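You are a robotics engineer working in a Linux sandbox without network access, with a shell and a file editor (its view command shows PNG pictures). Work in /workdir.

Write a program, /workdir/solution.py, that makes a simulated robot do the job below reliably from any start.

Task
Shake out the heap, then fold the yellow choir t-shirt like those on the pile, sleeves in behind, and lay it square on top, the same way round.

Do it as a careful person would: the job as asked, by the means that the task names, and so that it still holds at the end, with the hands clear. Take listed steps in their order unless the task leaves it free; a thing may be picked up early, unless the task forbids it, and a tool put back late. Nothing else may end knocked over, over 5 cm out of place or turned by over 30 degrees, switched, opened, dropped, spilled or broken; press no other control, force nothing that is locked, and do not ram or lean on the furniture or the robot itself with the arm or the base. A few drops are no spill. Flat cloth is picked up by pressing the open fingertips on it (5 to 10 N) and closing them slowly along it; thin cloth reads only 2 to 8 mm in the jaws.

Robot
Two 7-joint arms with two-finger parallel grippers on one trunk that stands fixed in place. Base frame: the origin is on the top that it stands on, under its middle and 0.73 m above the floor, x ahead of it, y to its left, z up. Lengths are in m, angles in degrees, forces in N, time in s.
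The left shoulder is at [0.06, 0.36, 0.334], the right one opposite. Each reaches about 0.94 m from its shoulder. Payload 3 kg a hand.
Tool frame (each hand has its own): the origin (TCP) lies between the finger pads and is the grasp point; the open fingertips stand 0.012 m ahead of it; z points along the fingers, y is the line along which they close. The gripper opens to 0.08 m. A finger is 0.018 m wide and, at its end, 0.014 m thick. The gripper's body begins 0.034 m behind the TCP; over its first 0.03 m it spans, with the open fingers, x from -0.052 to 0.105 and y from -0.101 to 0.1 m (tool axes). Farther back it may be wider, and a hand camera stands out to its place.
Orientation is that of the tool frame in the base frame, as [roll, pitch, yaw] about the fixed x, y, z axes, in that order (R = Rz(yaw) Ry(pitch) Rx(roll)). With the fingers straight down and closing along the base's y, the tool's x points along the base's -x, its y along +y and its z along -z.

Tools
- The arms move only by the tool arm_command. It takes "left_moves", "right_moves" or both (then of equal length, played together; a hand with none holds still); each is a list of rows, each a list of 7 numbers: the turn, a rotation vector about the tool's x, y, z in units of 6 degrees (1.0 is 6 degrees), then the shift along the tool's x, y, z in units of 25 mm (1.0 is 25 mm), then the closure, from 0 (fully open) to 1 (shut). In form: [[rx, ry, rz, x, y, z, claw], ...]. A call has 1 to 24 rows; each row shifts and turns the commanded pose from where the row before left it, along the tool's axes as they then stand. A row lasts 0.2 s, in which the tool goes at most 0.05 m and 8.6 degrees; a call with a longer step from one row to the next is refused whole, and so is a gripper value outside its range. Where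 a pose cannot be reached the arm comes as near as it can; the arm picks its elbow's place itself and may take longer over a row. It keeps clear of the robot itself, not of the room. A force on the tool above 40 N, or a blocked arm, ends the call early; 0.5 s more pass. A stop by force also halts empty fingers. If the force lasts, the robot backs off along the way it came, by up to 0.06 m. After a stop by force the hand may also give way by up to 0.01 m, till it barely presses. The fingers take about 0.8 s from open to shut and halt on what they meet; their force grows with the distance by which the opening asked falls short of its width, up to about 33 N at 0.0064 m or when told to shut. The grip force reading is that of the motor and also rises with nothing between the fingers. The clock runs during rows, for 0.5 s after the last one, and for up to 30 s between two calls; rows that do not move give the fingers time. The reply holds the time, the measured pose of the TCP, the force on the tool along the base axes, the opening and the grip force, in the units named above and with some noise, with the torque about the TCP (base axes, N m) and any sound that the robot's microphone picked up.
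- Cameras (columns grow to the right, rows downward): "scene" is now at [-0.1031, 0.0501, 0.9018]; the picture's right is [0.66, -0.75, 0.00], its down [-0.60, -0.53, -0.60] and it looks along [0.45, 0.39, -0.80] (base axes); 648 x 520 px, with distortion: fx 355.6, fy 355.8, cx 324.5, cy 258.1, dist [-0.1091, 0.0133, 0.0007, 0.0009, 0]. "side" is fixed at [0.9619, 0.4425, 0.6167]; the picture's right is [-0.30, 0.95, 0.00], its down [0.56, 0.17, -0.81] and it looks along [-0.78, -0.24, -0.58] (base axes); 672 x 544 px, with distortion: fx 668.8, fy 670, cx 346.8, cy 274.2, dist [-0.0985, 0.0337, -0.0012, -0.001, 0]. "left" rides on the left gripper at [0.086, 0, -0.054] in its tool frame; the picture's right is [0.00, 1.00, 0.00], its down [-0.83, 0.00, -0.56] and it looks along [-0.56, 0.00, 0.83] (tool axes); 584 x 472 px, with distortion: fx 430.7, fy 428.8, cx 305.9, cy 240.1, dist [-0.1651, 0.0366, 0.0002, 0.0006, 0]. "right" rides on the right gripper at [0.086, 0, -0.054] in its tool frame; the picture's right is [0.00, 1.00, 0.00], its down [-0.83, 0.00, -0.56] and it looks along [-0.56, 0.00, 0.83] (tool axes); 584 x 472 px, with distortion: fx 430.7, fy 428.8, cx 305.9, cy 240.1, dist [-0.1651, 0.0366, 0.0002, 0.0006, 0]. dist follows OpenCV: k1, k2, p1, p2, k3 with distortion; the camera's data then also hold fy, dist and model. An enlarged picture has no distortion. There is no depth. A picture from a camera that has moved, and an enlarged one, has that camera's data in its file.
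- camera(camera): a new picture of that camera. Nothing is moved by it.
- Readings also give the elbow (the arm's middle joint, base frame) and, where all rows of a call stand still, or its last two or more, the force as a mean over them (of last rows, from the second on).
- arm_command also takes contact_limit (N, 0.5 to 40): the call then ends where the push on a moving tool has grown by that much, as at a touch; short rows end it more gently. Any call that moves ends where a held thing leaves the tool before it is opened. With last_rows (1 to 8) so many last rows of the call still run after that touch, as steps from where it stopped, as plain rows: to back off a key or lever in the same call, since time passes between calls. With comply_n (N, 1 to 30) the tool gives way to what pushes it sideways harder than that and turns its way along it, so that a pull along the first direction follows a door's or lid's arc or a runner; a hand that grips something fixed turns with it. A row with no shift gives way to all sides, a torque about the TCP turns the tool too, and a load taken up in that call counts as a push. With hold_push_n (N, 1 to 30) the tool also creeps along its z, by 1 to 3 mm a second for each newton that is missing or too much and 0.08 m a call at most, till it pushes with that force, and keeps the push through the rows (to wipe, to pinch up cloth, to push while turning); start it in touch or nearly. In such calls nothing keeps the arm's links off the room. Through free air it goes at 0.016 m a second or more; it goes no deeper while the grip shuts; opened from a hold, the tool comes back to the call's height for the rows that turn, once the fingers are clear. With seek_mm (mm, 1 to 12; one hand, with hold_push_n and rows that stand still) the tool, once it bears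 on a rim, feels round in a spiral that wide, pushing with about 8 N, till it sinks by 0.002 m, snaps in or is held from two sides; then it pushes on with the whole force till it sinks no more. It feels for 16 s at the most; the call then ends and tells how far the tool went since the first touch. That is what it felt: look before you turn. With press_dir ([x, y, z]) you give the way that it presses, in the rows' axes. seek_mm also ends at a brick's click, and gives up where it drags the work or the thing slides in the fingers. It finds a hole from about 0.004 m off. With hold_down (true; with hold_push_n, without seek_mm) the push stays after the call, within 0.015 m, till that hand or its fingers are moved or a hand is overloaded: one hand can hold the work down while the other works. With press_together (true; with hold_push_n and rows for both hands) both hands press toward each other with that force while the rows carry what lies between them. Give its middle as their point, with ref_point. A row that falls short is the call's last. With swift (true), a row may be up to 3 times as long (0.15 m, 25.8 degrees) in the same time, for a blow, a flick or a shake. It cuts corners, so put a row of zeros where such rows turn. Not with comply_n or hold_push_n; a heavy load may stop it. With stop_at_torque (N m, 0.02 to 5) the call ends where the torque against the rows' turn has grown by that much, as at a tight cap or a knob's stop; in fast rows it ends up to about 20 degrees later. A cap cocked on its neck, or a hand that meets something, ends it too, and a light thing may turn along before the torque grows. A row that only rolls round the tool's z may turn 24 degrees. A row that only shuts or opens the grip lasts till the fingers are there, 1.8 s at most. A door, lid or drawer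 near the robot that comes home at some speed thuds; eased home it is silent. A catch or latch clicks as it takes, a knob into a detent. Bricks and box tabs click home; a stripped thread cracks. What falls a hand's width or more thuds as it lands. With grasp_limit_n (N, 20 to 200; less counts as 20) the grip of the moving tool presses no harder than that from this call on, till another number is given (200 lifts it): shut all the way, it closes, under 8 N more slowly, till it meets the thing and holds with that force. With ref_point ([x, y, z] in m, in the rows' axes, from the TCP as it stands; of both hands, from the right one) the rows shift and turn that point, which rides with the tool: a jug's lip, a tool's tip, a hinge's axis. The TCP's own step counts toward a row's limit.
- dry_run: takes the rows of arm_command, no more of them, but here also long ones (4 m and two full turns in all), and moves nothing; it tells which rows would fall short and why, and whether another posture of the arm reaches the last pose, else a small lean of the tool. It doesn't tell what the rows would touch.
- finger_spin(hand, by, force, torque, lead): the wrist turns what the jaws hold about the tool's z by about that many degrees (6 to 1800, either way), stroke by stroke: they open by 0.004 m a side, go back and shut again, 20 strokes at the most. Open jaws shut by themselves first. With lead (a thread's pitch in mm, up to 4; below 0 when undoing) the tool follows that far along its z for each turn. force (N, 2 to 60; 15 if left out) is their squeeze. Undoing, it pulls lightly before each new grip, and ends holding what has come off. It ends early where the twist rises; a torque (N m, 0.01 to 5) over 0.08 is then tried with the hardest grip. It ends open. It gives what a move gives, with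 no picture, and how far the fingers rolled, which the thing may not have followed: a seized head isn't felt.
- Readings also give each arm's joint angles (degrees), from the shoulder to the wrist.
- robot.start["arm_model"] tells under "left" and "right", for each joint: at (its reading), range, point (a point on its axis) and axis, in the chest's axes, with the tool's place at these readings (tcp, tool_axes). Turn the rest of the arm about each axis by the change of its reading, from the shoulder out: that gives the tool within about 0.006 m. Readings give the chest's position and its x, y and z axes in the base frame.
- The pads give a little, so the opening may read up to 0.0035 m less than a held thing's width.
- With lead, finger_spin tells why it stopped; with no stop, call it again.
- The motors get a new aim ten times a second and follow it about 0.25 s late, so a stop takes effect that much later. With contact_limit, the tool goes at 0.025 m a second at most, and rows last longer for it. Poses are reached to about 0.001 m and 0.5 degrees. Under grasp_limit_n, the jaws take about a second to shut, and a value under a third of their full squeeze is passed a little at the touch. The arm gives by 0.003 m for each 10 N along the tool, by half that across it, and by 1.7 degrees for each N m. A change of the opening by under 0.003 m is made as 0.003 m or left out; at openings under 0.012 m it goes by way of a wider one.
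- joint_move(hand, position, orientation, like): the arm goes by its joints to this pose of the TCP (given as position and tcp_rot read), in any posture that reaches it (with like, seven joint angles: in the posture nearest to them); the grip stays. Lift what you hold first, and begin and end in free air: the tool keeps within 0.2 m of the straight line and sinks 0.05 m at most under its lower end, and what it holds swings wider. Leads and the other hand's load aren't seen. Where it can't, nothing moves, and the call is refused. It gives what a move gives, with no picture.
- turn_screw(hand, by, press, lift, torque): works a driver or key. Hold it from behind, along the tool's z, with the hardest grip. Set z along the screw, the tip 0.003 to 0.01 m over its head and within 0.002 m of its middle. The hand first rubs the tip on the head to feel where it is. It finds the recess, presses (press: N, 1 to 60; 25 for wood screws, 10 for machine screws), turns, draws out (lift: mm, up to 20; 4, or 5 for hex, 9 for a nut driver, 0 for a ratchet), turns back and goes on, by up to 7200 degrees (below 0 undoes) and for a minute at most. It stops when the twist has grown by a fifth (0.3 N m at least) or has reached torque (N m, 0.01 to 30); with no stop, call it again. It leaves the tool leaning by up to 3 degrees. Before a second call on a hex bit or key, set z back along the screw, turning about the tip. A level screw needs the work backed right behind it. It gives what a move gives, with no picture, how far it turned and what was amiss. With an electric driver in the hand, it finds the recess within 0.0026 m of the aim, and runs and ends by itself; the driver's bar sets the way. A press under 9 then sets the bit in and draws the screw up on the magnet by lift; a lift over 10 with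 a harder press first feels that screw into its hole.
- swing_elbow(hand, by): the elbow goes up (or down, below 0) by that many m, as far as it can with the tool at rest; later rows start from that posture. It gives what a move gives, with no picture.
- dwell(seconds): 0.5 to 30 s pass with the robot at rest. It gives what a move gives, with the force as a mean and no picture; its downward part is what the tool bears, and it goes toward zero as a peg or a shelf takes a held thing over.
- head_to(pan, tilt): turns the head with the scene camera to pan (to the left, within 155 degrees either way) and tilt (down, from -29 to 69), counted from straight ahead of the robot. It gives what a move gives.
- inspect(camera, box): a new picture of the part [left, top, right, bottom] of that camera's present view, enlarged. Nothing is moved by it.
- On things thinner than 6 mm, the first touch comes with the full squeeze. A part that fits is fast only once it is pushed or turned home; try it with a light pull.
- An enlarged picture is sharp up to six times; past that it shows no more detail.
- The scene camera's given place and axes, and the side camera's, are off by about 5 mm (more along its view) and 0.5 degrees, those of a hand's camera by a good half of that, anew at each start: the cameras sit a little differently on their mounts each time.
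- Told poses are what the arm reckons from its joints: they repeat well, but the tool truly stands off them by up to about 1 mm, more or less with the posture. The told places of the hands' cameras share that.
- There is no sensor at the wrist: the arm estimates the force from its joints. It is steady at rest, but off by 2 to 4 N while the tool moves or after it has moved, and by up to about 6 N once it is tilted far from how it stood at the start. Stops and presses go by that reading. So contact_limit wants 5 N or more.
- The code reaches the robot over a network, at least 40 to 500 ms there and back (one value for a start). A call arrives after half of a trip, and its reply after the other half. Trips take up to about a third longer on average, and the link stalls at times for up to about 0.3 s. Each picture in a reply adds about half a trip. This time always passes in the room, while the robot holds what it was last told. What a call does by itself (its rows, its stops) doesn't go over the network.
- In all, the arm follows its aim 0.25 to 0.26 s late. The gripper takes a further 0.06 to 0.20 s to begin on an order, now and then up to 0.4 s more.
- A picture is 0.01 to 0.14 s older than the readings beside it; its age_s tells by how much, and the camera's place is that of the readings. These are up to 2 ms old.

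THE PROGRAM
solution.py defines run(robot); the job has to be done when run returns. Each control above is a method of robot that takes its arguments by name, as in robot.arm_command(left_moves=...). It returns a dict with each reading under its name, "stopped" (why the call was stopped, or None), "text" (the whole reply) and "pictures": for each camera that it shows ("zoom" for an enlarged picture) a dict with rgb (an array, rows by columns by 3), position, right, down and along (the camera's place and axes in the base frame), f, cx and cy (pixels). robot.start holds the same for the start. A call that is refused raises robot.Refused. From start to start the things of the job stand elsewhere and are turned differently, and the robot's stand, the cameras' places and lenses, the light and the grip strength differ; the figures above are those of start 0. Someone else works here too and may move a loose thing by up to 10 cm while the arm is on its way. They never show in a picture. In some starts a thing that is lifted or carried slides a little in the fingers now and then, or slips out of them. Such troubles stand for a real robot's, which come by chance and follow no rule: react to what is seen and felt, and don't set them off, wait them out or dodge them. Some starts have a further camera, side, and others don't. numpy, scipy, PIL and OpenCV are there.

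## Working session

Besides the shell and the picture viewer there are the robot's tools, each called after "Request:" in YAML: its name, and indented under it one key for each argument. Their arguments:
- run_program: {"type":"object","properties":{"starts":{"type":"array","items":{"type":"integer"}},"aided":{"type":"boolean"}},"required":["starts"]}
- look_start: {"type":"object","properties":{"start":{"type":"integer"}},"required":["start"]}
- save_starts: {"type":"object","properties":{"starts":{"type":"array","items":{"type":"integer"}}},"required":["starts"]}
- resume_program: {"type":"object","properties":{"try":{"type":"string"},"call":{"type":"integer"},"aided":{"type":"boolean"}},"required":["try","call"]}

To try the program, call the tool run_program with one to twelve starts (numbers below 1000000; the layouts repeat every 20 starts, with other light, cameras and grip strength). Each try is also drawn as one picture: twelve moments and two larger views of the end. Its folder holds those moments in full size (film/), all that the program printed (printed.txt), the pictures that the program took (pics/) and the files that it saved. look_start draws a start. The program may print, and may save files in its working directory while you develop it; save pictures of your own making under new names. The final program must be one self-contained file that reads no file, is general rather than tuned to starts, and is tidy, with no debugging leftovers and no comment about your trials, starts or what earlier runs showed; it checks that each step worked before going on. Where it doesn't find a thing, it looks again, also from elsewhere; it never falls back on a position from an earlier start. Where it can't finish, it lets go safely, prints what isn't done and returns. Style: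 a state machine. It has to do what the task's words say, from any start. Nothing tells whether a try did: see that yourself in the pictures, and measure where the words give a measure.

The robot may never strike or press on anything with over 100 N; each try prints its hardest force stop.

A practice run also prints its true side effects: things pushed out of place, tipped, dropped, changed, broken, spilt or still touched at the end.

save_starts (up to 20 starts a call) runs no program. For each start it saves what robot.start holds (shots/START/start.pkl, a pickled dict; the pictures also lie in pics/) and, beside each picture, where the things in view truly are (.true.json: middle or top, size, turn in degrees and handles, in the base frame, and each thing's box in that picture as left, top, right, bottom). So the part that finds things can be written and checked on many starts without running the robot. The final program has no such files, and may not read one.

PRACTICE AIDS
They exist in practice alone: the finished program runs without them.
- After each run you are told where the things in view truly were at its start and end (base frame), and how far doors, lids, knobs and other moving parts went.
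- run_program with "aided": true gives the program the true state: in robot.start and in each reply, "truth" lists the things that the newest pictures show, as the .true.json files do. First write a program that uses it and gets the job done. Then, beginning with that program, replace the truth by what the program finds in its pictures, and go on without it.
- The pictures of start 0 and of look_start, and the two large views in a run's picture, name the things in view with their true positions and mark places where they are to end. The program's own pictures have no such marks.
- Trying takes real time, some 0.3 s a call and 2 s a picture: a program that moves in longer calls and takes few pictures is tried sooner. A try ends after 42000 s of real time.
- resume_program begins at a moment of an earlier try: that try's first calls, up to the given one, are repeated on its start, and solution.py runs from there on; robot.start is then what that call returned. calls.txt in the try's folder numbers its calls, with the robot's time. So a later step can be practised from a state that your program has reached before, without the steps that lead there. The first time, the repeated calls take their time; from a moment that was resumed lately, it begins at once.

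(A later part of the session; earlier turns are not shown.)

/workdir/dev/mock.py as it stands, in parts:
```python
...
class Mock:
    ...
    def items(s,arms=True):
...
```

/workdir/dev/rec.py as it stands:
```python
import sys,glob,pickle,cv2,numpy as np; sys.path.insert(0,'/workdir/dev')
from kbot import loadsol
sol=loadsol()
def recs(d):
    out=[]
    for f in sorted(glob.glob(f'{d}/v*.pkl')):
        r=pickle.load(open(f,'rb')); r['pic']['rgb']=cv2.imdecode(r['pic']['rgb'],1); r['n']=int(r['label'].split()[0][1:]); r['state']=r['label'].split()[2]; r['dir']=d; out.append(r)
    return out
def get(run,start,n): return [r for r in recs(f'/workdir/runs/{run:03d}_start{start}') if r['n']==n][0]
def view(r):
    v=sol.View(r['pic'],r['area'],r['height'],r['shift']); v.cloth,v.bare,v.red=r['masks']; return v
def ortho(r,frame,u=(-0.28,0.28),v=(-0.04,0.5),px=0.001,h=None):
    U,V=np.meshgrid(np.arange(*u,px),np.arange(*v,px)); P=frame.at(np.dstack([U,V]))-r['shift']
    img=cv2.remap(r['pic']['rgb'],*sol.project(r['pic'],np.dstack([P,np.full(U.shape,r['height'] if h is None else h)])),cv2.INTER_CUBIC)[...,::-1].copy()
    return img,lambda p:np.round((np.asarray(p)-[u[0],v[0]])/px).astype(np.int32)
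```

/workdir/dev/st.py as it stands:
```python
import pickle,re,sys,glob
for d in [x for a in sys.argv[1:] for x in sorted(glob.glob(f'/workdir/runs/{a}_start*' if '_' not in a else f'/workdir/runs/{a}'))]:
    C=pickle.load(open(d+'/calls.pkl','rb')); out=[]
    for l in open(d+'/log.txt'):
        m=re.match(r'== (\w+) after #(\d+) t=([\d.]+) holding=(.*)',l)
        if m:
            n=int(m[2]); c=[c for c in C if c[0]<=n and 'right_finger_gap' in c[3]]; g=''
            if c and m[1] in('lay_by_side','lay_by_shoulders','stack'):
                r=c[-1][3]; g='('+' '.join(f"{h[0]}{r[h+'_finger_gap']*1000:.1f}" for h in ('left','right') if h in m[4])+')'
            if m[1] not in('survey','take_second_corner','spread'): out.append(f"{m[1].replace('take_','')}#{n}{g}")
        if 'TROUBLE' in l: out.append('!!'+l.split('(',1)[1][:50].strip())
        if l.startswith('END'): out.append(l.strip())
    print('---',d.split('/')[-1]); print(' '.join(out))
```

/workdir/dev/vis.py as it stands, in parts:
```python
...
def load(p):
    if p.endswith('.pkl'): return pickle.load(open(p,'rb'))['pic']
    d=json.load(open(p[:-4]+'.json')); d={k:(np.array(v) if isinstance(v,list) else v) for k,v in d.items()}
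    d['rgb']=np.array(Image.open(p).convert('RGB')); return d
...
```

```bash
cd /workdir; python - <<'E'
import pickle,numpy as np
C=pickle.load(open('runs/022_start56/calls.pkl','rb'))
for c in C:
    if c[0] in (108,109,115,256):
        print(c[0],c[1],{k:(v if 'moves' not in k else np.round(v,2).tolist()) for k,v in c[2].items()}); print(c[3]['text']); print()
E
cat dev/stiff.py; python dev/spk.py 019 020 022
```

```text
108 arm_command {'right_moves': [[-0.03, -0.09, -0.0, -0.24, -0.05, 1.45, 0.57], [-0.03, -0.09, -0.0, -0.22, -0.06, 1.45, 0.57], [0.0, 0.0, 0.0, -0.06, 0.0, 0.57, 0.57], [0.0, 0.0, 0.0, -0.02, 0.0, 0.16, 0.57]]}
time_s: 190.4
left_position: [0.4403, 0.2698, 0.2799]
left_tcp_rot: [-179.9, -0.1, 89.8]
left_contact_force: [0.6, -0.2, 0.5]
left_ft_torque: [0.01, 0.08, -0.08]
left_finger_gap: 0.0347
left_grasp_force: 0.0
left_joint angles: [24.4, -24.1, -10.9, 151.3, -5.7, 52.6, -72.4]
left_elbow: [0.016, 0.3971, 0.6561]
right_position: [0.357, -0.4502, 0.0186]
right_tcp_rot: [179.9, -5.4, 162.5]
right_contact_force: [0.5, 2.8, -0.9]
right_ft_torque: [-0.2, 0.05, 0.1]
right_finger_gap: 0.035
right_grasp_force: 0.1
right_joint angles: [-18.2, 15.2, 0.9, 165.2, -0.9, 5.1, 1.2]
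right_elbow: [0.2148, -0.409, 0.6172]
right joints allow a turn about the tool's z of: [160.0, -260.0]
chest position: [-0.0001, -0.0001, 0.3339]
chest axes: [[1.0, 0.0001, 0.0], [-0.0001, 1.0, 0.0], [0.0, 0.0, 1.0]]
head pan, tilt: [-0.1, 56.0]

109 arm_command {'right_moves': [[-0.0, -0.05, -0.0, -0.05, 0.0, -0.0, 0.57], [0.0, 0.05, 0.0, 0.05, -0.0, 0.0, 0.57], [-0.0, -0.05, -0.0, -0.05, 0.0, -0.0, 0.57], [0.0, 0.05, 0.0, 0.05, -0.0, 0.0, 0.68], [-0.0, -0.05, -0.0, -0.05, 0.0, -0.0, 0.79], [0.0, 0.05, 0.0, 0.05, -0.0, 0.0, 0.89], [-0.0, -0.05, -0.0, -0.05, 0.0, -0.0, 1.0], [0.0, 0.05, 0.0, 0.05, -0.0, 0.0, 1.0], [-0.0, -0.05, -0.0, -0.05, 0.0, -0.0, 1.0]], 'hold_push_n': 7}
time_s: 192.5
left_position: [0.4403, 0.2698, 0.2799]
left_tcp_rot: [-179.9, -0.1, 89.8]
left_contact_force: [0.9, -1.4, 0.6]
left_ft_torque: [0.16, 0.12, -0.12]
left_finger_gap: 0.0347
left_grasp_force: 0.1
left_joint angles: [24.4, -24.1, -10.9, 151.3, -5.6, 52.6, -72.4]
left_elbow: [0.016, 0.3971, 0.6561]
right_position: [0.3575, -0.4507, 0.0146]
right_tcp_rot: [179.8, -5.3, 162.4]
right_contact_force: [-0.1, 1.7, 3.4]
right_ft_torque: [-0.15, -0.23, 0.05]
right_finger_gap: 0.0028
right_grasp_force: 26.9
right_joint angles: [-18.5, 16.2, 1.0, 164.9, -0.9, 4.1, 1.1]
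right_elbow: [0.219, -0.4123, 0.6139]
right joints allow a turn about the tool's z of: [160.0, -260.0]
chest position: [-0.0, -0.0001, 0.3339]
chest axes: [[1.0, 0.0001, -0.0001], [-0.0001, 1.0, 0.0001], [0.0001, -0.0001, 1.0]]
head pan, tilt: [-0.1, 56.0]
stops so far: 1, the hardest at 65 N
stopped in row 8 (right hand): the force on the tool passed its limit at 65 N (the readings are from after the stop); the commanded pose is now the measured one

115 arm_command {'right_moves': [[-0.0, -0.05, -0.0, -0.05, 0.0, -0.0, 0.22], [0.0, 0.05, 0.0, 0.05, -0.0, 0.0, 0.22], [-0.0, -0.05, -0.0, -0.05, 0.0, -0.0, 0.22], [0.0, 0.05, 0.0, 0.05, -0.0, 0.0, 0.34], [-0.0, -0.05, -0.0, -0.05, 0.0, -0.0, 0.45], [0.0, 0.05, 0.0, 0.05, -0.0, 0.0, 0.56], [-0.0, -0.05, -0.0, -0.05, 0.0, -0.0, 0.67], [0.0, 0.05, 0.0, 0.05, -0.0, 0.0, 0.78], [-0.0, -0.05, -0.0, -0.05, 0.0, -0.0, 0.89], [0.0, 0.05, 0.0, 0.05, -0.0, 0.0, 1.0], [-0.0, -0.05, -0.0, -0.05, 0.0, -0.0, 1.0], [0.0, 0.05, 0.0, 0.05, -0.0, 0.0, 1.0]], 'hold_push_n': 7}
time_s: 202.5
left_position: [0.4403, 0.2697, 0.2799]
left_tcp_rot: [-179.9, -0.1, 89.8]
left_contact_force: [0.3, -1.2, -0.9]
left_ft_torque: [0.13, 0.1, -0.11]
left_finger_gap: 0.0347
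left_grasp_force: 0.1
left_joint angles: [24.4, -24.1, -10.9, 151.3, -5.6, 52.6, -72.4]
left_elbow: [0.016, 0.3971, 0.6561]
right_position: [0.3621, -0.4381, 0.0152]
right_tcp_rot: [179.9, -5.3, 162.6]
right_contact_force: [-0.7, 1.2, -1.4]
right_ft_torque: [-0.09, 0.17, 0.11]
right_finger_gap: 0.0437
right_grasp_force: 0.0
right_joint angles: [-16.6, 16.1, 1.4, 164.8, -1.5, 4.4, 3.7]
right_elbow: [0.2209, -0.406, 0.6151]
right joints allow a turn about the tool's z of: [160.0, -260.0]
chest position: [-0.0001, -0.0001, 0.3339]
chest axes: [[1.0, 0.0, 0.0], [0.0, 1.0, 0.0], [0.0, 0.0, 1.0]]
head pan, tilt: [-0.1, 56.0]
stops so far: 3, the hardest at 65 N
stopped in row 5 (right hand): the force on the tool passed its limit at 53 N (the readings are from after the stop); the commanded pose is now the measured one

256 arm_command {'left_moves': [[0.0, 0.0, 0.0, -0.05, 0.0, 0.0, 0.22], [0.0, 0.0, 0.0, 0.05, -0.0, -0.0, 0.22], [0.0, 0.0, 0.0, -0.05, 0.0, 0.0, 0.22], [0.0, 0.0, 0.0, 0.05, -0.0, -0.0, 0.34], [0.0, 0.0, 0.0, -0.05, 0.0, 0.0, 0.45], [0.0, 0.0, 0.0, 0.05, -0.0, -0.0, 0.56], [0.0, 0.0, 0.0, -0.05, 0.0, 0.0, 0.67], [0.0, 0.0, 0.0, 0.05, -0.0, -0.0, 0.78], [0.0, 0.0, 0.0, -0.05, 0.0, 0.0, 0.89], [0.0, 0.0, 0.0, 0.05, -0.0, -0.0, 1.0], [0.0, 0.0, 0.0, -0.05, 0.0, 0.0, 1.0], [0.0, 0.0, 0.0, 0.05, -0.0, -0.0, 1.0]], 'right_moves': [[0.0, 0.0, 0.0, -0.05, 0.0, -0.0, 0.22], [0.0, 0.0, 0.0, 0.05, -0.0, 0.0, 0.22], [0.0, 0.0, 0.0, -0.05, 0.0, -0.0, 0.22], [0.0, 0.0, 0.0, 0.05, -0.0, 0.0, 0.34], [0.0, 0.0, 0.0, -0.05, 0.0, -0.0, 0.45], [0.0, 0.0, 0.0, 0.05, -0.0, 0.0, 0.56], [0.0, 0.0, 0.0, -0.05, 0.0, -0.0, 0.67], [0.0, 0.0, 0.0, 0.05, -0.0, 0.0, 0.78], [0.0, 0.0, 0.0, -0.05, 0.0, -0.0, 0.89], [0.0, 0.0, 0.0, 0.05, -0.0, 0.0, 1.0], [0.0, 0.0, 0.0, -0.05, 0.0, -0.0, 1.0],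 [0.0, 0.0, 0.0, 0.05, -0.0, 0.0, 1.0]], 'hold_push_n': 7}
time_s: 441.3
left_position: [0.5181, -0.2352, 0.0155]
left_tcp_rot: [-179.9, 0.4, 65.5]
left_contact_force: [-0.1, 0.5, 2.7]
left_ft_torque: [-0.06, 0.05, -0.1]
left_finger_gap: 0.0521
left_grasp_force: 0.0
left_joint angles: [47.4, 62.2, 7.2, 68.6, -7.9, 49.5, -58.6]
left_elbow: [0.2671, 0.119, 0.4091]
right_position: [0.4322, -0.4317, 0.0156]
right_tcp_rot: [179.5, -0.1, -113.8]
right_contact_force: [0.4, 2.4, 0.7]
right_ft_torque: [-0.19, 0.18, 0.05]
right_finger_gap: 0.0529
right_grasp_force: 0.0
right_joint angles: [-15.2, 20.5, 2.0, 156.0, -9.9, 4.2, -69.7]
right_elbow: [0.2421, -0.406, 0.6011]
left joints allow a turn about the tool's z of: [160.0, -200.0]
right joints allow a turn about the tool's z of: [110.0, -180.0]
chest position: [-0.0002, -0.0001, 0.3339]
chest axes: [[1.0, 0.0, 0.0004], [0.0, 1.0, -0.0001], [-0.0004, 0.0001, 1.0]]
head pan, tilt: [-0.1, 56.0]
stops so far: 12, the hardest at 82 N
stopped in row 4 (right hand): the force on the tool passed its limit at 61 N (the readings are from after the stop); the commanded pose is now the measured one

import pickle,glob,numpy as np,re
for d in sorted(glob.glob('/workdir/runs/0*')):
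    try: C=pickle.load(open(d+'/calls.pkl','rb'))
    except Exception: continue
    prev=None
    for c in C:
        r=c[3]
        if 'left_position' not in r: continue
        L,R=np.array(r['left_position']),np.array(r['right_position']); u=(L-R)/np.linalg.norm(L-R)
        both=all(0.0008<r[h+'_finger_gap']<0.012 for h in('left','right')) and min(L[2],R[2])>0.2
        T=(np.dot(r['right_contact_force'],u)-np.dot(r['left_contact_force'],u))/2
        if both and c[1]=='arm_command' and ('contact_limit' in c[2] or T>3): print(d[-11:],c[0],'span %.3f -> %.3f  T %.1f -> %.1f'%(prev[0],np.linalg.norm(L-R),prev[1],T),'cl' if 'contact_limit' in c[2] else '','STOP' if r['stopped'] else '')
        prev=(np.linalg.norm(L-R),T)
019_start22 | l n 9 stops  0 z 14.3 F 7.2 F0 -0.9 | r n 8 stops  0 z 15.7 F 7.2 F0 1.6 dt 0.60
019_start25 | l n12 stops  0 z 15.2 F 7.0 F0 1.2 | r n10 stops  0 z 16.4 F 7.0 F0 2.0 dt 0.70
019_start27 | l n11 stops  0 z 15.0 F 7.3 F0 2.1 | r n 7 stops  0 z 15.2 F 6.8 F0 3.1 dt 0.70
019_start33 | l n10 stops  0 z 16.9 F 6.8 F0 1.5 | r n 8 stops  0 z 16.8 F 7.0 F0 -0.3 dt 0.60
019_start38 | l n 4 stops  0 z 16.1 F 7.5 F0 -0.1 | r n 4 stops  0 z 16.6 F 5.6 F0 1.9 dt 0.80
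019_start39 | l n13 stops  0 z 16.2 F 7.1 F0 2.8 | r n13 stops  1 z 15.7 F 6.7 F0 -0.3 dt 0.60
020_start20 | l n 4 stops  0 z 16.0 F 6.8 F0 -0.5 | r n 4 stops  0 z 16.1 F 6.7 F0 0.6 dt 0.60
020_start24 | l n17 stops  0 z 16.1 F 7.0 F0 1.5 | r n12 stops  0 z 16.2 F 6.6 F0 1.5 dt 0.70
020_start29 | l n 5 stops  0 z 16.7 F 6.7 F0 1.6 | r n 5 stops  1 z 16.4 F 6.9 F0 1.9 dt 0.70
020_start30 | l n11 stops  0 z 15.8 F 6.9 F0 0.4 | r n11 stops  0 z 15.8 F 6.9 F0 1.7 dt 0.70
020_start32 | l n 6 stops  0 z 16.1 F 7.4 F0 1.8 | r n 6 stops  0 z 16.9 F 7.5 F0 0.9 dt 0.70
020_start36 | l n17 stops  0 z 16.1 F 7.3 F0 0.9 | r n15 stops  1 z 15.7 F 6.1 F0 0.1 dt 0.60
022_start21 | l n 4 stops  0 z 15.1 F 7.1 F0 -0.2 | r n 4 stops  0 z 17.1 F 7.1 F0 1.6 dt 0.70
022_start23 | l n26 stops  0 z 14.6 F 6.5 F0 0.5 | r n25 stops  3 z 15.3 F 6.5 F0 0.4 dt 0.60
022_start26 | l n 6 stops  0 z 15.4 F 7.9 F0 -0.2 | r n 5 stops  0 z 16.0 F 7.7 F0 1.9 dt 0.60
022_start28 | l n28 stops  0 z 15.7 F 6.5 F0 0.9 | r n31 stops 11 z 15.4 F 6.8 F0 -0.8 dt 0.70
022_start31 | l n16 stops  0 z 16.4 F 7.2 F0 2.5 | r n14 stops  0 z 15.6 F 7.2 F0 1.0 dt 0.60
022_start34 | l n 6 stops  0 z 14.4 F 7.1 F0 0.4 | r n 5 stops  0 z 16.8 F 6.6 F0 4.1 dt 0.70
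022_start35 | l n14 stops  0 z 16.2 F 7.5 F0 0.6 | r n13 stops  1 z 16.5 F 6.8 F0 2.8 dt 0.75
022_start37 | l n24 stops  0 z 15.9 F 7.3 F0 2.3 | r n28 stops  7 z 15.9 F 7.0 F0 -0.6 dt 0.60
022_start45 | l n 7 stops  0 z 15.9 F 8.0 F0 1.3 | r n 7 stops  0 z 17.4 F 7.5 F0 0.3 dt 0.65
022_start47 | l n16 stops  0 z 16.0 F 7.2 F0 0.0 | r n15 stops  0 z 15.5 F 6.9 F0 -0.9 dt 0.70
022_start50 | l n10 stops  0 z 16.2 F 6.0 F0 0.6 | r n 9 stops  4 z 17.0 F 7.6 F0 0.9 dt 0.80
022_start56 | l n32 stops  0 z 15.7 F 6.7 F0 0.9 | r n39 stops 24 z 14.7 F 6.8 F0 -1.5 dt 0.70
```

```bash
cd /workdir; cat dev/res.py; cat dev/extra.py; cat dev/build.sh; grep -n "==\|pinch\|#4[0-9] \|#5[0-4] \|fit\|yoke" runs/022_start28/log.txt | head -60 | cut -c1-260; ls runs | tail -15
```

```text
import os
def resume(robot, first, pile, shift, limit=90, **attrs):
    global _P, TIME_LIMIT
    TIME_LIMIT = limit
    _P = Proxy(robot); _P.state = "start"
    job = DevJob(_P); job.pile = Frame(pile[:2], pile[2]); job.shift = np.array(shift); job.errors = [job.shift]; job.head = WORK_HEAD; job.table_edge = 0.545
    job.__dict__.update(attrs); job.survey = getattr(job, first); job.run(); log("END done", job.done, "t", _P.t, "real", _time.time() - _T0)
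    return job
STOP_AT = ("recover", "take_heap", "take_hem", "take_side", "hang", "take_off", "search")
def zoom(job, point, half=70):
    pic = _P.camera(camera="scene")["pictures"]["scene"] if not hasattr(job, "box") else None
    if pic:
        c, r = project(pic, np.array([point])); c, r = int(c[0]), int(r[0]); job.box = [c - 100, r - 80, c + 100, r + 80]
    rgb = _P.inspect(camera="scene", box=job.box)["pictures"]["zoom"]["rgb"]
    cv2.imwrite(f"s{_snaps[0]:03d}_{_P.n}_zoom.jpg", rgb[..., ::-1]); _snaps[0] += 1
def run(robot):
    global _J
    def play(self, paths, **o):
        _play(self, paths, **o)
        if _P.state == "stack" or "hold_push_n" in o:
            snap(("left", "right"))
            if _P.state == "stack" and self.point(LEFT)[2] < 0.3:
                _J[0].turn_head(30, 58); zoom(_J[0], [0.3, 0.2, 0.08])
    Arms.play = play
    _J = []
    init = DevJob.__init__
    DevJob.__init__ = lambda s, r: (init(s, r), _J.append(s))[0]
    resume(robot, "take_fold", (0.298, 0.225, 3.0), (0.006, -0.002), shirt=Frame((0.27, -0.105), 0))
#!/bin/sh
cd /workdir; cat dev/sol.py dev/wrap.py "$@" > solution.py; python3 -c "import ast;ast.parse(open('/workdir/solution.py').read())"
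1:== survey after #0 t=0.0 holding=[]
2:    fit [0.331, 0.225] 9.5 match 1.0
3:    fit [0.394, 0.46] -17.5 match 0.446
4:== take_heap after #0 t=0.0 holding=[]
12:== hang after #9 t=15.0 holding=['left']
21:    pinch right [0.47, -0.147] yaw -10.202
26:== hang after #21 t=36.5 holding=['right']
31:== take_second_corner after #25 t=46.5 holding=['right']
33:    pinch left [0.381, -0.135] yaw 9.209
38:== spread after #30 t=53.6 holding=['left', 'right']
45:== choose_holds after #36 t=68.0 holding=['right']
47:    yoke 1.0 [0.519, -0.296] 159.0 print_up False red 0 seams 8.787 5.16 right at [0.213, 0.11]
49:== assess after #38 t=69.7 holding=[]
51:  #40 t=72.4 r=1668 j | r0 [0.42, -0.55, 0.25] F[0.7, 0.9, -1.4] g34.8 e0.03,-0.38 q3=-17
53:    yoke 1.0 [0.518, -0.298] 158.5 print_up False red 0 seams 8.478 5.863 right at [0.271, -0.001]
54:== take_shoulders after #41 t=72.4 holding=[]
55:  #42 t=75.0 r=1678 j | r0 [0.423, -0.393, 0.109] F[0.1, -1.0, -0.7] g34.8 e0.13,-0.37 q3=4
56:    pinch left [0.517, -0.164] yaw -111.5
57:    pinch right [0.423, -0.394] yaw 68.5
58:  #43 t=77.0 r=1684 a | l6 [0.513, -0.164, 0.108] F[-0.7, 0.6, 0.8] g34.8 e0.24,0.16 q3=4 | r6 [0.424, -0.394, 0.11] F[0.1, 0.4, -1.8] g34.8 e0.13,-0.37 q3=4
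61:  #46 t=79.3 r=1711 a | l4 [0.519, -0.164, 0.017] F[-0.9, -0.3, 0.5] g34.8 e0.27,0.14 q3=4 | r4 [0.424, -0.393, 0.018] F[-0.2, 0.0, -1.1] g34.8 e0.24,-0.38 q3=0
62:  #47 t=82.3 r=1816 a | l9 [0.518, -0.166, 0.015] F[-1.6, 0.1, 2.5] g3.0 e0.27,0.14 q3=4 | r9 [0.424, -0.392, 0.015] F[0.1, 0.3, 0.9] g2.6 e0.24,-0.38 q3=1 stopped in row 9 (right hand): the force on the tool passed its limit at 55 N (the readings are from 
63:  #48 t=84.0 r=1862 a | l2 [0.512, -0.161, 0.039] F[0.3, -0.7, 0.5] g47.4 e0.26,0.15 q3=4 | r2 [0.418, -0.392, 0.04] F[0.4, 0.0, -1.6] g48.1 e0.21,-0.38 q3=2
64:  #49 t=85.3 r=1880 a | l3 [0.51, -0.162, 0.016] F[-0.1, 0.5, 0.2] g47.4 e0.26,0.14 q3=4 | r3 [0.418, -0.391, 0.017] F[-0.6, 0.2, -2.0] g48.1 e0.24,-0.38 q3=1
65:  #50 t=86.8 r=1909 a | l11 [0.511, -0.164, 0.015] F[0.2, -0.2, 0.9] g37.4 e0.26,0.14 q3=4 | r11 [0.419, -0.391, 0.015] F[-1.1, 0.6, -0.8] g48.5 e0.24,-0.38 q3=1 stopped in row 4 (right hand): the force on the tool passed its limit at 58 N (the readings are
66:  #51 t=88.4 r=1936 a | l2 [0.505, -0.159, 0.04] F[0.0, -0.1, 0.2] g61.4 e0.26,0.15 q3=4 | r2 [0.411, -0.389, 0.038] F[0.4, 0.0, -2.1] g62.5 e0.21,-0.38 q3=3
67:  #52 t=89.8 r=1950 a | l3 [0.506, -0.16, 0.016] F[-0.3, 0.0, 1.0] g61.4 e0.26,0.14 q3=4 | r3 [0.413, -0.389, 0.017] F[0.7, 0.6, -1.3] g62.5 e0.24,-0.38 q3=-0
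68:  #53 t=92.1 r=2013 a | l12 [0.506, -0.162, 0.015] F[-1.2, -0.1, 2.7] g12.6 e0.26,0.14 q3=4 | r12 [0.413, -0.388, 0.015] F[-1.4, 0.4, -0.3] g14.8 e0.24,-0.38 q3=0 stopped in row 8 (right hand): the force on the tool passed its limit at 60 N (the readings ar
69:  #54 t=93.7 r=2055 a | l2 [0.5, -0.157, 0.039] F[-0.6, -0.9, 0.0] g70.3 e0.26,0.15 q3=5 | r2 [0.407, -0.387, 0.039] F[-0.2, -0.2, -1.3] g69.9 e0.21,-0.38 q3=2
71:== recover after #54 t=93.7 holding=[]
73:== assess after #55 t=95.0 holding=[]
78:    yoke 1.0 [0.53, -0.304] 159.0 print_up False red 0 seams 8.809 10.34 right at [0.27, 0.014]
79:== take_shoulders after #59 t=100.4 holding=[]
81:    pinch left [0.524, -0.181] yaw -111.0
82:    pinch right [0.437, -0.401] yaw 69.0
88:== lay_by_shoulders after #65 t=111.5 holding=['left', 'right']
96:== assess after #73 t=129.4 holding=[]
101:    yoke 0.833 [0.374, 0.042] -83.0 print_up True red 213 seams 7.062 6.03 right at [-0.026, 0.593]
104:== take_hem after #77 t=138.5 holding=[]
106:    pinch right [0.395, 0.025] yaw 5.898
111:== hang after #82 t=147.1 holding=['right']
116:== take_second_corner after #86 t=156.6 holding=['right']
118:    pinch left [0.395, -0.189] yaw -9.001
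123:== spread after #91 t=163.5 holding=['left', 'right']
130:== choose_holds after #97 t=176.5 holding=['right']
132:    yoke 0.417 [0.387, -0.44] 134.0 print_up False red 0 seams 4.089 7.011 right at [0.028, 0.036]
134:== assess after #99 t=178.2 holding=[]
138:    yoke 0.6 [0.397, -0.441] 138.0 print_up False red 0 seams 4.161 23.481 right at [0.066, -0.091]
139:== take_hem after #102 t=180.9 holding=[]
141:    pinch right [0.199, -0.037] yaw 7.824
147:== hang after #108 t=191.4 holding=['right']
152:== take_second_corner after #112 t=201.8 holding=['right']
154:    pinch left [0.412, -0.151] yaw 2.691
159:== spread after #117 t=208.8 holding=['left', 'right']
166:== choose_holds after #123 t=221.6 holding=['right']
168:    yoke 0.55 [0.126, -0.489] 56.5 print_up False red 0 seams 78.979 22.713 right at [-0.159, 0.146]
170:== assess after #125 t=224.1 holding=[]
174:    yoke 0.617 [0.045, -0.108] -32.0 print_up False red 0 seams 16.301 78.787 right at [-0.176, 0.553]
175:== take_hem after #128 t=226.7 holding=[]
177:    pinch right [0.334, -0.479] yaw -1.654
020_start32
020_start36
021_start30
022_start21
022_start23
022_start26
022_start28
022_start31
022_start34
022_start35
022_start37
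022_start45
022_start47
022_start50
022_start56
```

```bash
cd /workdir; python dev/st.py 022 | cut -c1-1500
```

```text
--- 022_start21
heap#0 hang#9 hang#21 choose_holds#36 assess#38 shoulders#41 lay_by_shoulders#49(l2.3 r2.0) assess#57 halve#61 fold#69 stack#81(l8.2 r7.4) pat#87 check#93 END done True t 175.2 real 3709.417
--- 022_start23
heap#0 hang#9 hang#21 choose_holds#36 assess#38 shoulders#41 hem#41 hang#46 choose_holds#61 assess#63 shoulders#66 lay_by_shoulders#73(l2.6 r2.9) assess#81 shoulders#85 lay_by_shoulders#91(l3.2 r2.6) assess#99 side#103 lay_by_side#109(l3.2 r2.6) assess#113 hem#117 hang#122 choose_holds#137 assess#139 shoulders#142 lay_by_shoulders#149(l2.2 r3.8) assess#157 side#161 lay_by_side#167(l2.9 r2.6) assess#171 side#175 lay_by_side#181(l3.5 r5.1) assess#185 hem#189 hang#197 choose_holds#212 assess#214 shoulders#217 lay_by_shoulders#224(l2.9 r2.2) assess#232 side#236 lay_by_side#242(l2.6 r4.5) assess#246 halve#250 fold#258 heap#262 hang#270 hang#282 choose_holds#297 assess#299 shoulders#302 lay_by_shoulders#308(l2.2 r2.6) assess#316 side#320 lay_by_side#326(l2.6 r2.2) assess#330 hem#334 hang#345 choose_holds#360 assess#362 shoulders#365 lay_by_shoulders#372(l1.9 r2.2) assess#380 side#384 lay_by_side#390(l2.6 r3.5) assess#394 shoulders#398 !!'the fingers found no hold') recover#411 assess#412 halve#416 fold#430 stack#442(l4.2 r6.7) pat#448 check#454 END done True t 775.8 real 12991.397
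--- 022_start26
heap#0 hang#9 hang#21 choose_holds#36 assess#38 hem#41 hang#47 choose_holds#62 lay_by_side#67(l4.8 r3.2) assess#72 side#76 lay_by_side#82(l4.2 r6.3) assess#86 halve#90 fold#98 stack#110(l8.4 r7.8) pat#116 check#122 END done True t 206.9 real 5470.456
--- 022_start28
heap#0 hang#9 hang#21 choose_holds#36 assess#38 shoulders#41 !!'the fingers found no hold') recover#54 assess#55 shoulders#59 lay_by_shoulders#65(l4.1 r3.0) assess#73 hem#77 hang#82 choose_holds#97 assess#99 hem#102 hang#108 choose_holds#123 assess#125 hem#128 hang#133 choose_holds#148 assess#150 hem#153 hang#164 choose_holds#179 assess#181 hem#184 hang#190 choose_holds#205 assess#207 hem#210 hang#216 choose_holds#231 assess#233 shoulders#236 lay_by_shoulders#243(l3.0 r2.6) assess#251 halve#255 !!'stopped in row 1 (right hand): the force on the t recover#262 assess#263 halve#267 fold#276 heap#280 hang#288 hang#300 choose_holds#315 assess#317 shoulders#320 !!'the fingers found no hold') recover#333 assess#334 shoulders#338 lay_by_shoulders#351(l5.2 r6.3) assess#359 shoulders#363 hem#363 hang#368 choose_holds#383 assess#385 shoulders#388 hem#388 hang#394 !!'stopped in row 1 (right hand): the force on the t recover#395 assess#396 shoulders#399 hem#399 hang#405 choose_holds#420 assess#422 shoulders#425 lay_by_shoulders#432(l2.2 r4.1) assess#440 side#444 lay_by_side#450(l3.7 r4.1) assess#454 side#458 lay_by_side#464(l1.9 r3.0) assess#468 halve#472 fold#480 stack#492(l8.1 r6.7) END done False t 908.0 real 14871.535
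--- 022_start31
heap#0 hang#9 hang#21 choose_holds#36 assess#38 shoulders#41 lay_by_shoulders#48(l3.5 r2.8) assess#56 side#60 lay_by_side#66(l3.7 r2.8) assess#70 shoulders#74 !!'the fingers found no hold') recover#87 assess#88 hem#92 hang#97 choose_holds#112 assess#114 hem#117 hang#122 choose_holds#137 assess#139 hem#142 hang#147 choose_holds#162 assess#164 heap#167 hang#178 hang#190 choose_holds#205 assess#207 hem#210 hang#215 choose_holds#230 assess#232 shoulders#235 lay_by_shoulders#242(l3.9 r3.5) assess#250 side#254 lay_by_side#260(l4.8 r4.8) assess#264 side#268 lay_by_side#274(l3.9 r4.6) assess#278 halve#282 fold#290 stack#302(l7.1 r8.3) pat#308 check#314 END done True t 544.5 real 10433.365
--- 022_start34
heap#0 hang#9 hang#21 choose_holds#36 assess#38 hem#41 hang#47 choose_holds#62 lay_by_side#67(l2.8 r2.7) assess#72 side#76 lay_by_side#82(l3.1 r3.4) assess#86 halve#90 fold#98 stack#110(l4.8 r6.2) pat#116 check#122 END done True t 226.8 real 5892.661
--- 022_start35
heap#0 hang#9 hang#21 choose_holds#36 assess#38 shoulders#41 lay_by_shoulders#48(l2.9 r2.3) assess#56 shoulders#60 hem#60 hang#65 choose_holds#80 assess#82 hem#85 hang#90 choose_holds#105 assess#107 shoulders#110 lay_by_shoulders#118(l2.6 r3.5) assess#126 hem#130 hang#135 choose_holds#150 assess#152 hem#155 hang#160 choose_holds#175 lay_by_side#180(l3.2 r2.2) assess#185 halve#189 fold#198 heap#202 hang#210 hang#222 choose_holds#237 assess#239 shoulders#242 lay_by_shoulders#248(l2.9 r3.0) assess#256 shoulders#260 lay_by_shoulders#266(l3.5 r2.5) assess#274 halve#278 fold#287 stack#299(l8.3 r6.5) pat#305 check#311 END done True t 585.1 real 11168.329
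--- 022_start37
heap#0 hang#9 hang#21 choose_holds#36 assess#38 hem#41 hang#46 choose_holds#61 assess#63 shoulders#66 lay_by_shoulders#73(l4.3 r4.7) assess#81 halve#85 !!'stopped in row 1 (right hand): the force on the t recover#92 assess#93 side#97 lay_by_side#103(l3.1 r4.3) assess#107 hem#111 hang#116 choose_holds#131 assess#133 hem#136 hang#141 choose_holds#156 assess#158 hem#161 hang#166 choose_holds#181 assess#183 shoulders#186 lay_by_shoulders#194(l3.5 r2.3) assess#202 halve#206 !!'stopped in row 1 (right hand): the force on the t recover#213 assess#214 side#218 lay_by_side#224(l2.7 r3.5) assess#228 halve#232 !!'stopped in row 2 (right hand): the force on the t recover#239 assess#240 hem#244 hang#249 choose_holds#264 lay_by_side#269(l5.1 r3.5) assess#274 side#278 lay_by_side#284(l3.9 r3.9) assess#288 hem#292 !!'the fingers found no hold') recover#304 assess#305 hem#308 hang#319 choose_holds#334 assess#336 shoulders#339 lay_by_shoulders#345(l3.1 r3.9) assess#353 hem#357 hang#362 choose_holds#377 assess#379 heap#382 hang#390 hang#402 choose_holds#417 assess#419 shoulders#422 hem#422 hang#428 choose_holds#443 assess#445 hem#448 hang#453 choose_holds#468 assess#470 shoulders#473 lay_by_shoulders#481(l5.1 r2.3) assess#489 side#493 lay_by_side#499(l3.5 r4.3) assess#503 hem#507 hang#512 choose_holds#527 assess#529 heap#532 END done False t 919.5 real 15048.784
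--- 022_start45
heap#0 hang#9 hang#21 choose_holds#36 assess#38 hem#41 hang#46 choose_holds#61 assess#63 hem#66 hang#72 choose_holds#87 assess#89 shoulders#92 hem#92 hang#97 choose_holds#112 assess#114 shoulders#117 lay_by_shoulders#125(l3.0 r2.4) assess#133 halve#137 fold#146 stack#158(l7.0 r7.2) pat#164 check#170 END done True t 302.2 real 7219.139
--- 022_start47
heap#0 hang#9 hang#21 !!'the shirt slipped out of the fingers') recover#31 hang#33 choose_holds#48 assess#50 hem#53 hang#58 choose_holds#73 assess#75 hem#78 hang#83 choose_holds#98 assess#100 shoulders#103 hem#103 hang#108 choose_holds#123 assess#125 heap#128 hang#141 hang#153 choose_holds#168 assess#170 shoulders#173 lay_by_shoulders#179(l2.3 r2.7) assess#187 side#191 lay_by_side#197(l3.0 r2.3) assess#201 hem#205 hang#210 choose_holds#225 assess#227 hem#230 hang#235 choose_holds#250 assess#252 shoulders#255 lay_by_shoulders#263(l1.9 r3.4) assess#271 hem#275 hang#280 choose_holds#295 assess#297 hem#300 hang#305 choose_holds#320 assess#322 shoulders#325 lay_by_shoulders#332(l3.4 r2.7) assess#340 halve#344 fold#353 stack#365(l8.7 r7.2) pat#371 check#377 END done True t 681.1 real 12407.524
--- 022_start50
heap#0 hang#9 hang#21 choose_holds#36 assess#38 hem#41 hang#47 choose_holds#62 lay_by_side#67(l5.1 r3.5) assess#72 halve#76 !!'the fingers found no hold') recover#88 assess#89 shoulders#93 lay_by_shoulders#102(l4.3 r3.9) assess#110 halve#114 fold#122 stack#134(l5.5 r8.2) pat#140 check#146 END done True t 292.7 real 6746.254
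--- 022_start56
heap#0 hang#9 hang#21 choose_holds#36 assess#38 hem#41 hang#47 choose_holds#62 lay_by_side#67(l5.3 r3.1) assess#72 side#76 lay_by_side#82(l3.1 r5.3) assess#86 side#90 lay_by_side#96(l3.9 r4.5) assess#100 hem#104 !!'the fingers found no hold') recover#116 assess#117 hem#120 hang#128 choose_holds#143 assess#145 shoulders#148 lay_by_shoulders#155(l3.1 r2.5) assess#163 halve#167 fold#176 heap#180 hang#188 hang#206 choose_holds#221 assess#223 shoulders#226 !!'the fingers found no hold') recover#239 assess#240 shoulders#244 !!'the fingers found no hold') recover#257 assess#258 shoulders#262 lay_by_shoulders#271(l3.4 r4.8) assess#279 hem#283 hang#288 !!'the shirt slipped out of the fingers') recover#298 hang#300 choose_holds#315 assess#317 shoulders#320 hem#320 hang#328 choose_holds#343 assess#345 hem#348 !!'the fingers found no hold') recover#360 assess#361 hem#364 hang#369 choose_holds#384 assess#386 hem#389 hang#394 choose_holds#409 assess#411 shoulders#414 lay_by_shoulders#421(l3.1 r2.2) assess#429 halve#433 !!'the fingers found no hold') recover#446 assess#447 shoulders#451 !!'the fingers found no hold') recover#464 assess#465 hem#469 hang#474 choose_holds#489 assess#491 hem#494 hang#499 choose_holds#514 lay_by_side#519(l3.9 r2.8) END done False t 915.5 real 15077.862
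```

```bash
cd /workdir; cat dev/chk_assess.py; python dev/chk_assess.py assess 022_start28; python -c "
import cv2;a=cv2.imread('/workdir/v.png');print(a.shape)"; grep -n "shift" runs/022_start28/log.txt | head -4 | cut -c1-200
```

```text
import sys,re; sys.path.insert(0,'/workdir/dev')
from rec import *
from vis import top,tile,save
F=sol.Frame; ims=[];labs=[]; res=0.0018
px=lambda p:(int((0.14-p[1])/res),int((0.62-p[0])/res))
class A:
    holding=set()
    def point(s,h): return s.p[h]
    def park(s,*a): pass
    def let_go(s,*a): pass
states=sys.argv[1].split(',')
for d in [x for a in sys.argv[2:] for x in sorted(glob.glob(f'/workdir/runs/{a}_start*' if '_' not in a else f'/workdir/runs/{a}'))]:
    C=pickle.load(open(d+'/calls.pkl','rb')); n=int(d.split('start')[-1])%20
    from kbot import pile_of
    for r in recs(d):
        if r['state'] not in states or r['area'][0][0]!=0.06: continue
        rd=[c for c in C if c[0]<=r['n'] and 'right_position' in c[3]][-1][3]
        job=sol.Job.__new__(sol.Job); job.view=v=view(r); job.arms=A(); job.arms.p={h:np.array(rd[h+'_position']) for h in sol.HANDS}
        job.look=lambda *a:True; job.lays=1; job.hem_shaken=False; job.table_edge=0.545; job.pile=F(*pile_of(n)); job.shirt=None
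        P=[]; job.pinch=lambda **k:P.extend(k.values())
        nxt=getattr(job,r['state'])()
        im=top(r['pic'],0.08,0.62,-0.53,0.14,res=res,z=0.003,grid=False)
        if job.shirt: cv2.polylines(im,[np.array([px(p-r['shift']) for p in job.shirt.at(sol.SHIRT.ring)])],True,(0,255,255),1)
        for p in P: cv2.circle(im,px(p.place-r['shift']),5,(255,0,0),2)
        ims.append(im); labs.append(d[-2:]+f" #{r['n']} {nxt.__name__} a{v.area*1000:.0f}")
print(' | '.join(labs))
save(tile(ims,5,labs))
28 #41 take_shoulders a100 | 28 #59 take_shoulders a96 | 28 #77 take_hem a119 | 28 #102 take_hem a63 | 28 #128 take_hem a72 | 28 #153 take_hem a62 | 28 #184 take_hem a62 | 28 #210 take_hem a67 | 28 #236 take_shoulders a108 | 28 #255 halve a130 | 28 #267 halve a124 | 28 #320 take_shoulders a92 | 28 #338 take_shoulders a90 | 28 #363 take_shoulders a110 | 28 #388 take_shoulders a87 | 28 #399 take_shoulders a87 | 28 #425 take_shoulders a93 | 28 #444 take_side a130 | 28 #458 take_side a121 | 28 #472 halve a133
20:    look True area 0.031 edge 0.544 shift [0.0, 0.0]
32:    look True area 0.051 edge 0.54 shift [-0.004, -0.002]
46:    look True area 0.1 edge 0.54 shift [-0.004, -0.002]
52:    look True area 0.1 edge 0.54 shift [-0.004, -0.002][ WARN:0@0.010] global loadsave.cpp:275 findDecoder imread_('/workdir/v.png'): can't open/read file: check file path/integrity
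Traceback (most recent call last):
  File "<string>", line 2, in <module>
    import cv2;a=cv2.imread('/workdir/v.png');print(a.shape)
                                                    ^^^^^^^
AttributeError: 'NoneType' object has no attribute 'shape'
```

```bash
cd /workdir; grep -n "def save" -A6 dev/vis.py; ls -lt dev/*.png *.png 2>/dev/null | head
```

```text
34:def save(im,p='/workdir/dev/v.png'): Image.fromarray(im).save(p)
35-def shot(path,x0=0.06,x1=0.62,y0=-0.50,y1=0.10,res=0.001,z=0.003,grid=True):
36-    D=pickle.load(open(path,'rb'))
37-    im=top(D['pic'],x0,x1,y0,y1,res=res,z=z,grid=grid)
38-    for T in [t for t in (D.get('truth') or []) if t['name'].startswith('yellow')]:
39-        for k,p in enumerate(T['own_corners']+[T['neck']]):
40-            c=(int((y1-p[1])/res),int((x1-p[0])/res)); cv2.circle(im,c,3,(255,0,255),1); cv2.putText(im,'HhSsN'[k],(c[0]+5,c[1]),0,0.5,(255,0,255),1)
-rw-r--r-- 1 agent agent 2829422 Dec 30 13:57 dev/v.png
-rw-r--r-- 1 agent agent 7301835 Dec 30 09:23 dev/vb.png
-rw-r--r-- 1 agent agent 6210212 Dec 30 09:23 dev/va.png
-rw-r--r-- 1 agent agent 3271269 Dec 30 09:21 dev/v2.png
-rw-r--r-- 1 agent agent 3504813 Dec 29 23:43 dev/vc.png
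-rw-r--r-- 1 agent agent 2618009 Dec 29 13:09 dev/m_side1.png
-rw-r--r-- 1 agent agent 2603050 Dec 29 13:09 dev/m_side0.png
-rw-r--r-- 1 agent agent 2558456 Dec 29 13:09 dev/m_scene1.png
-rw-r--r-- 1 agent agent 2510818 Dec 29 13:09 dev/m_scene0.png
```

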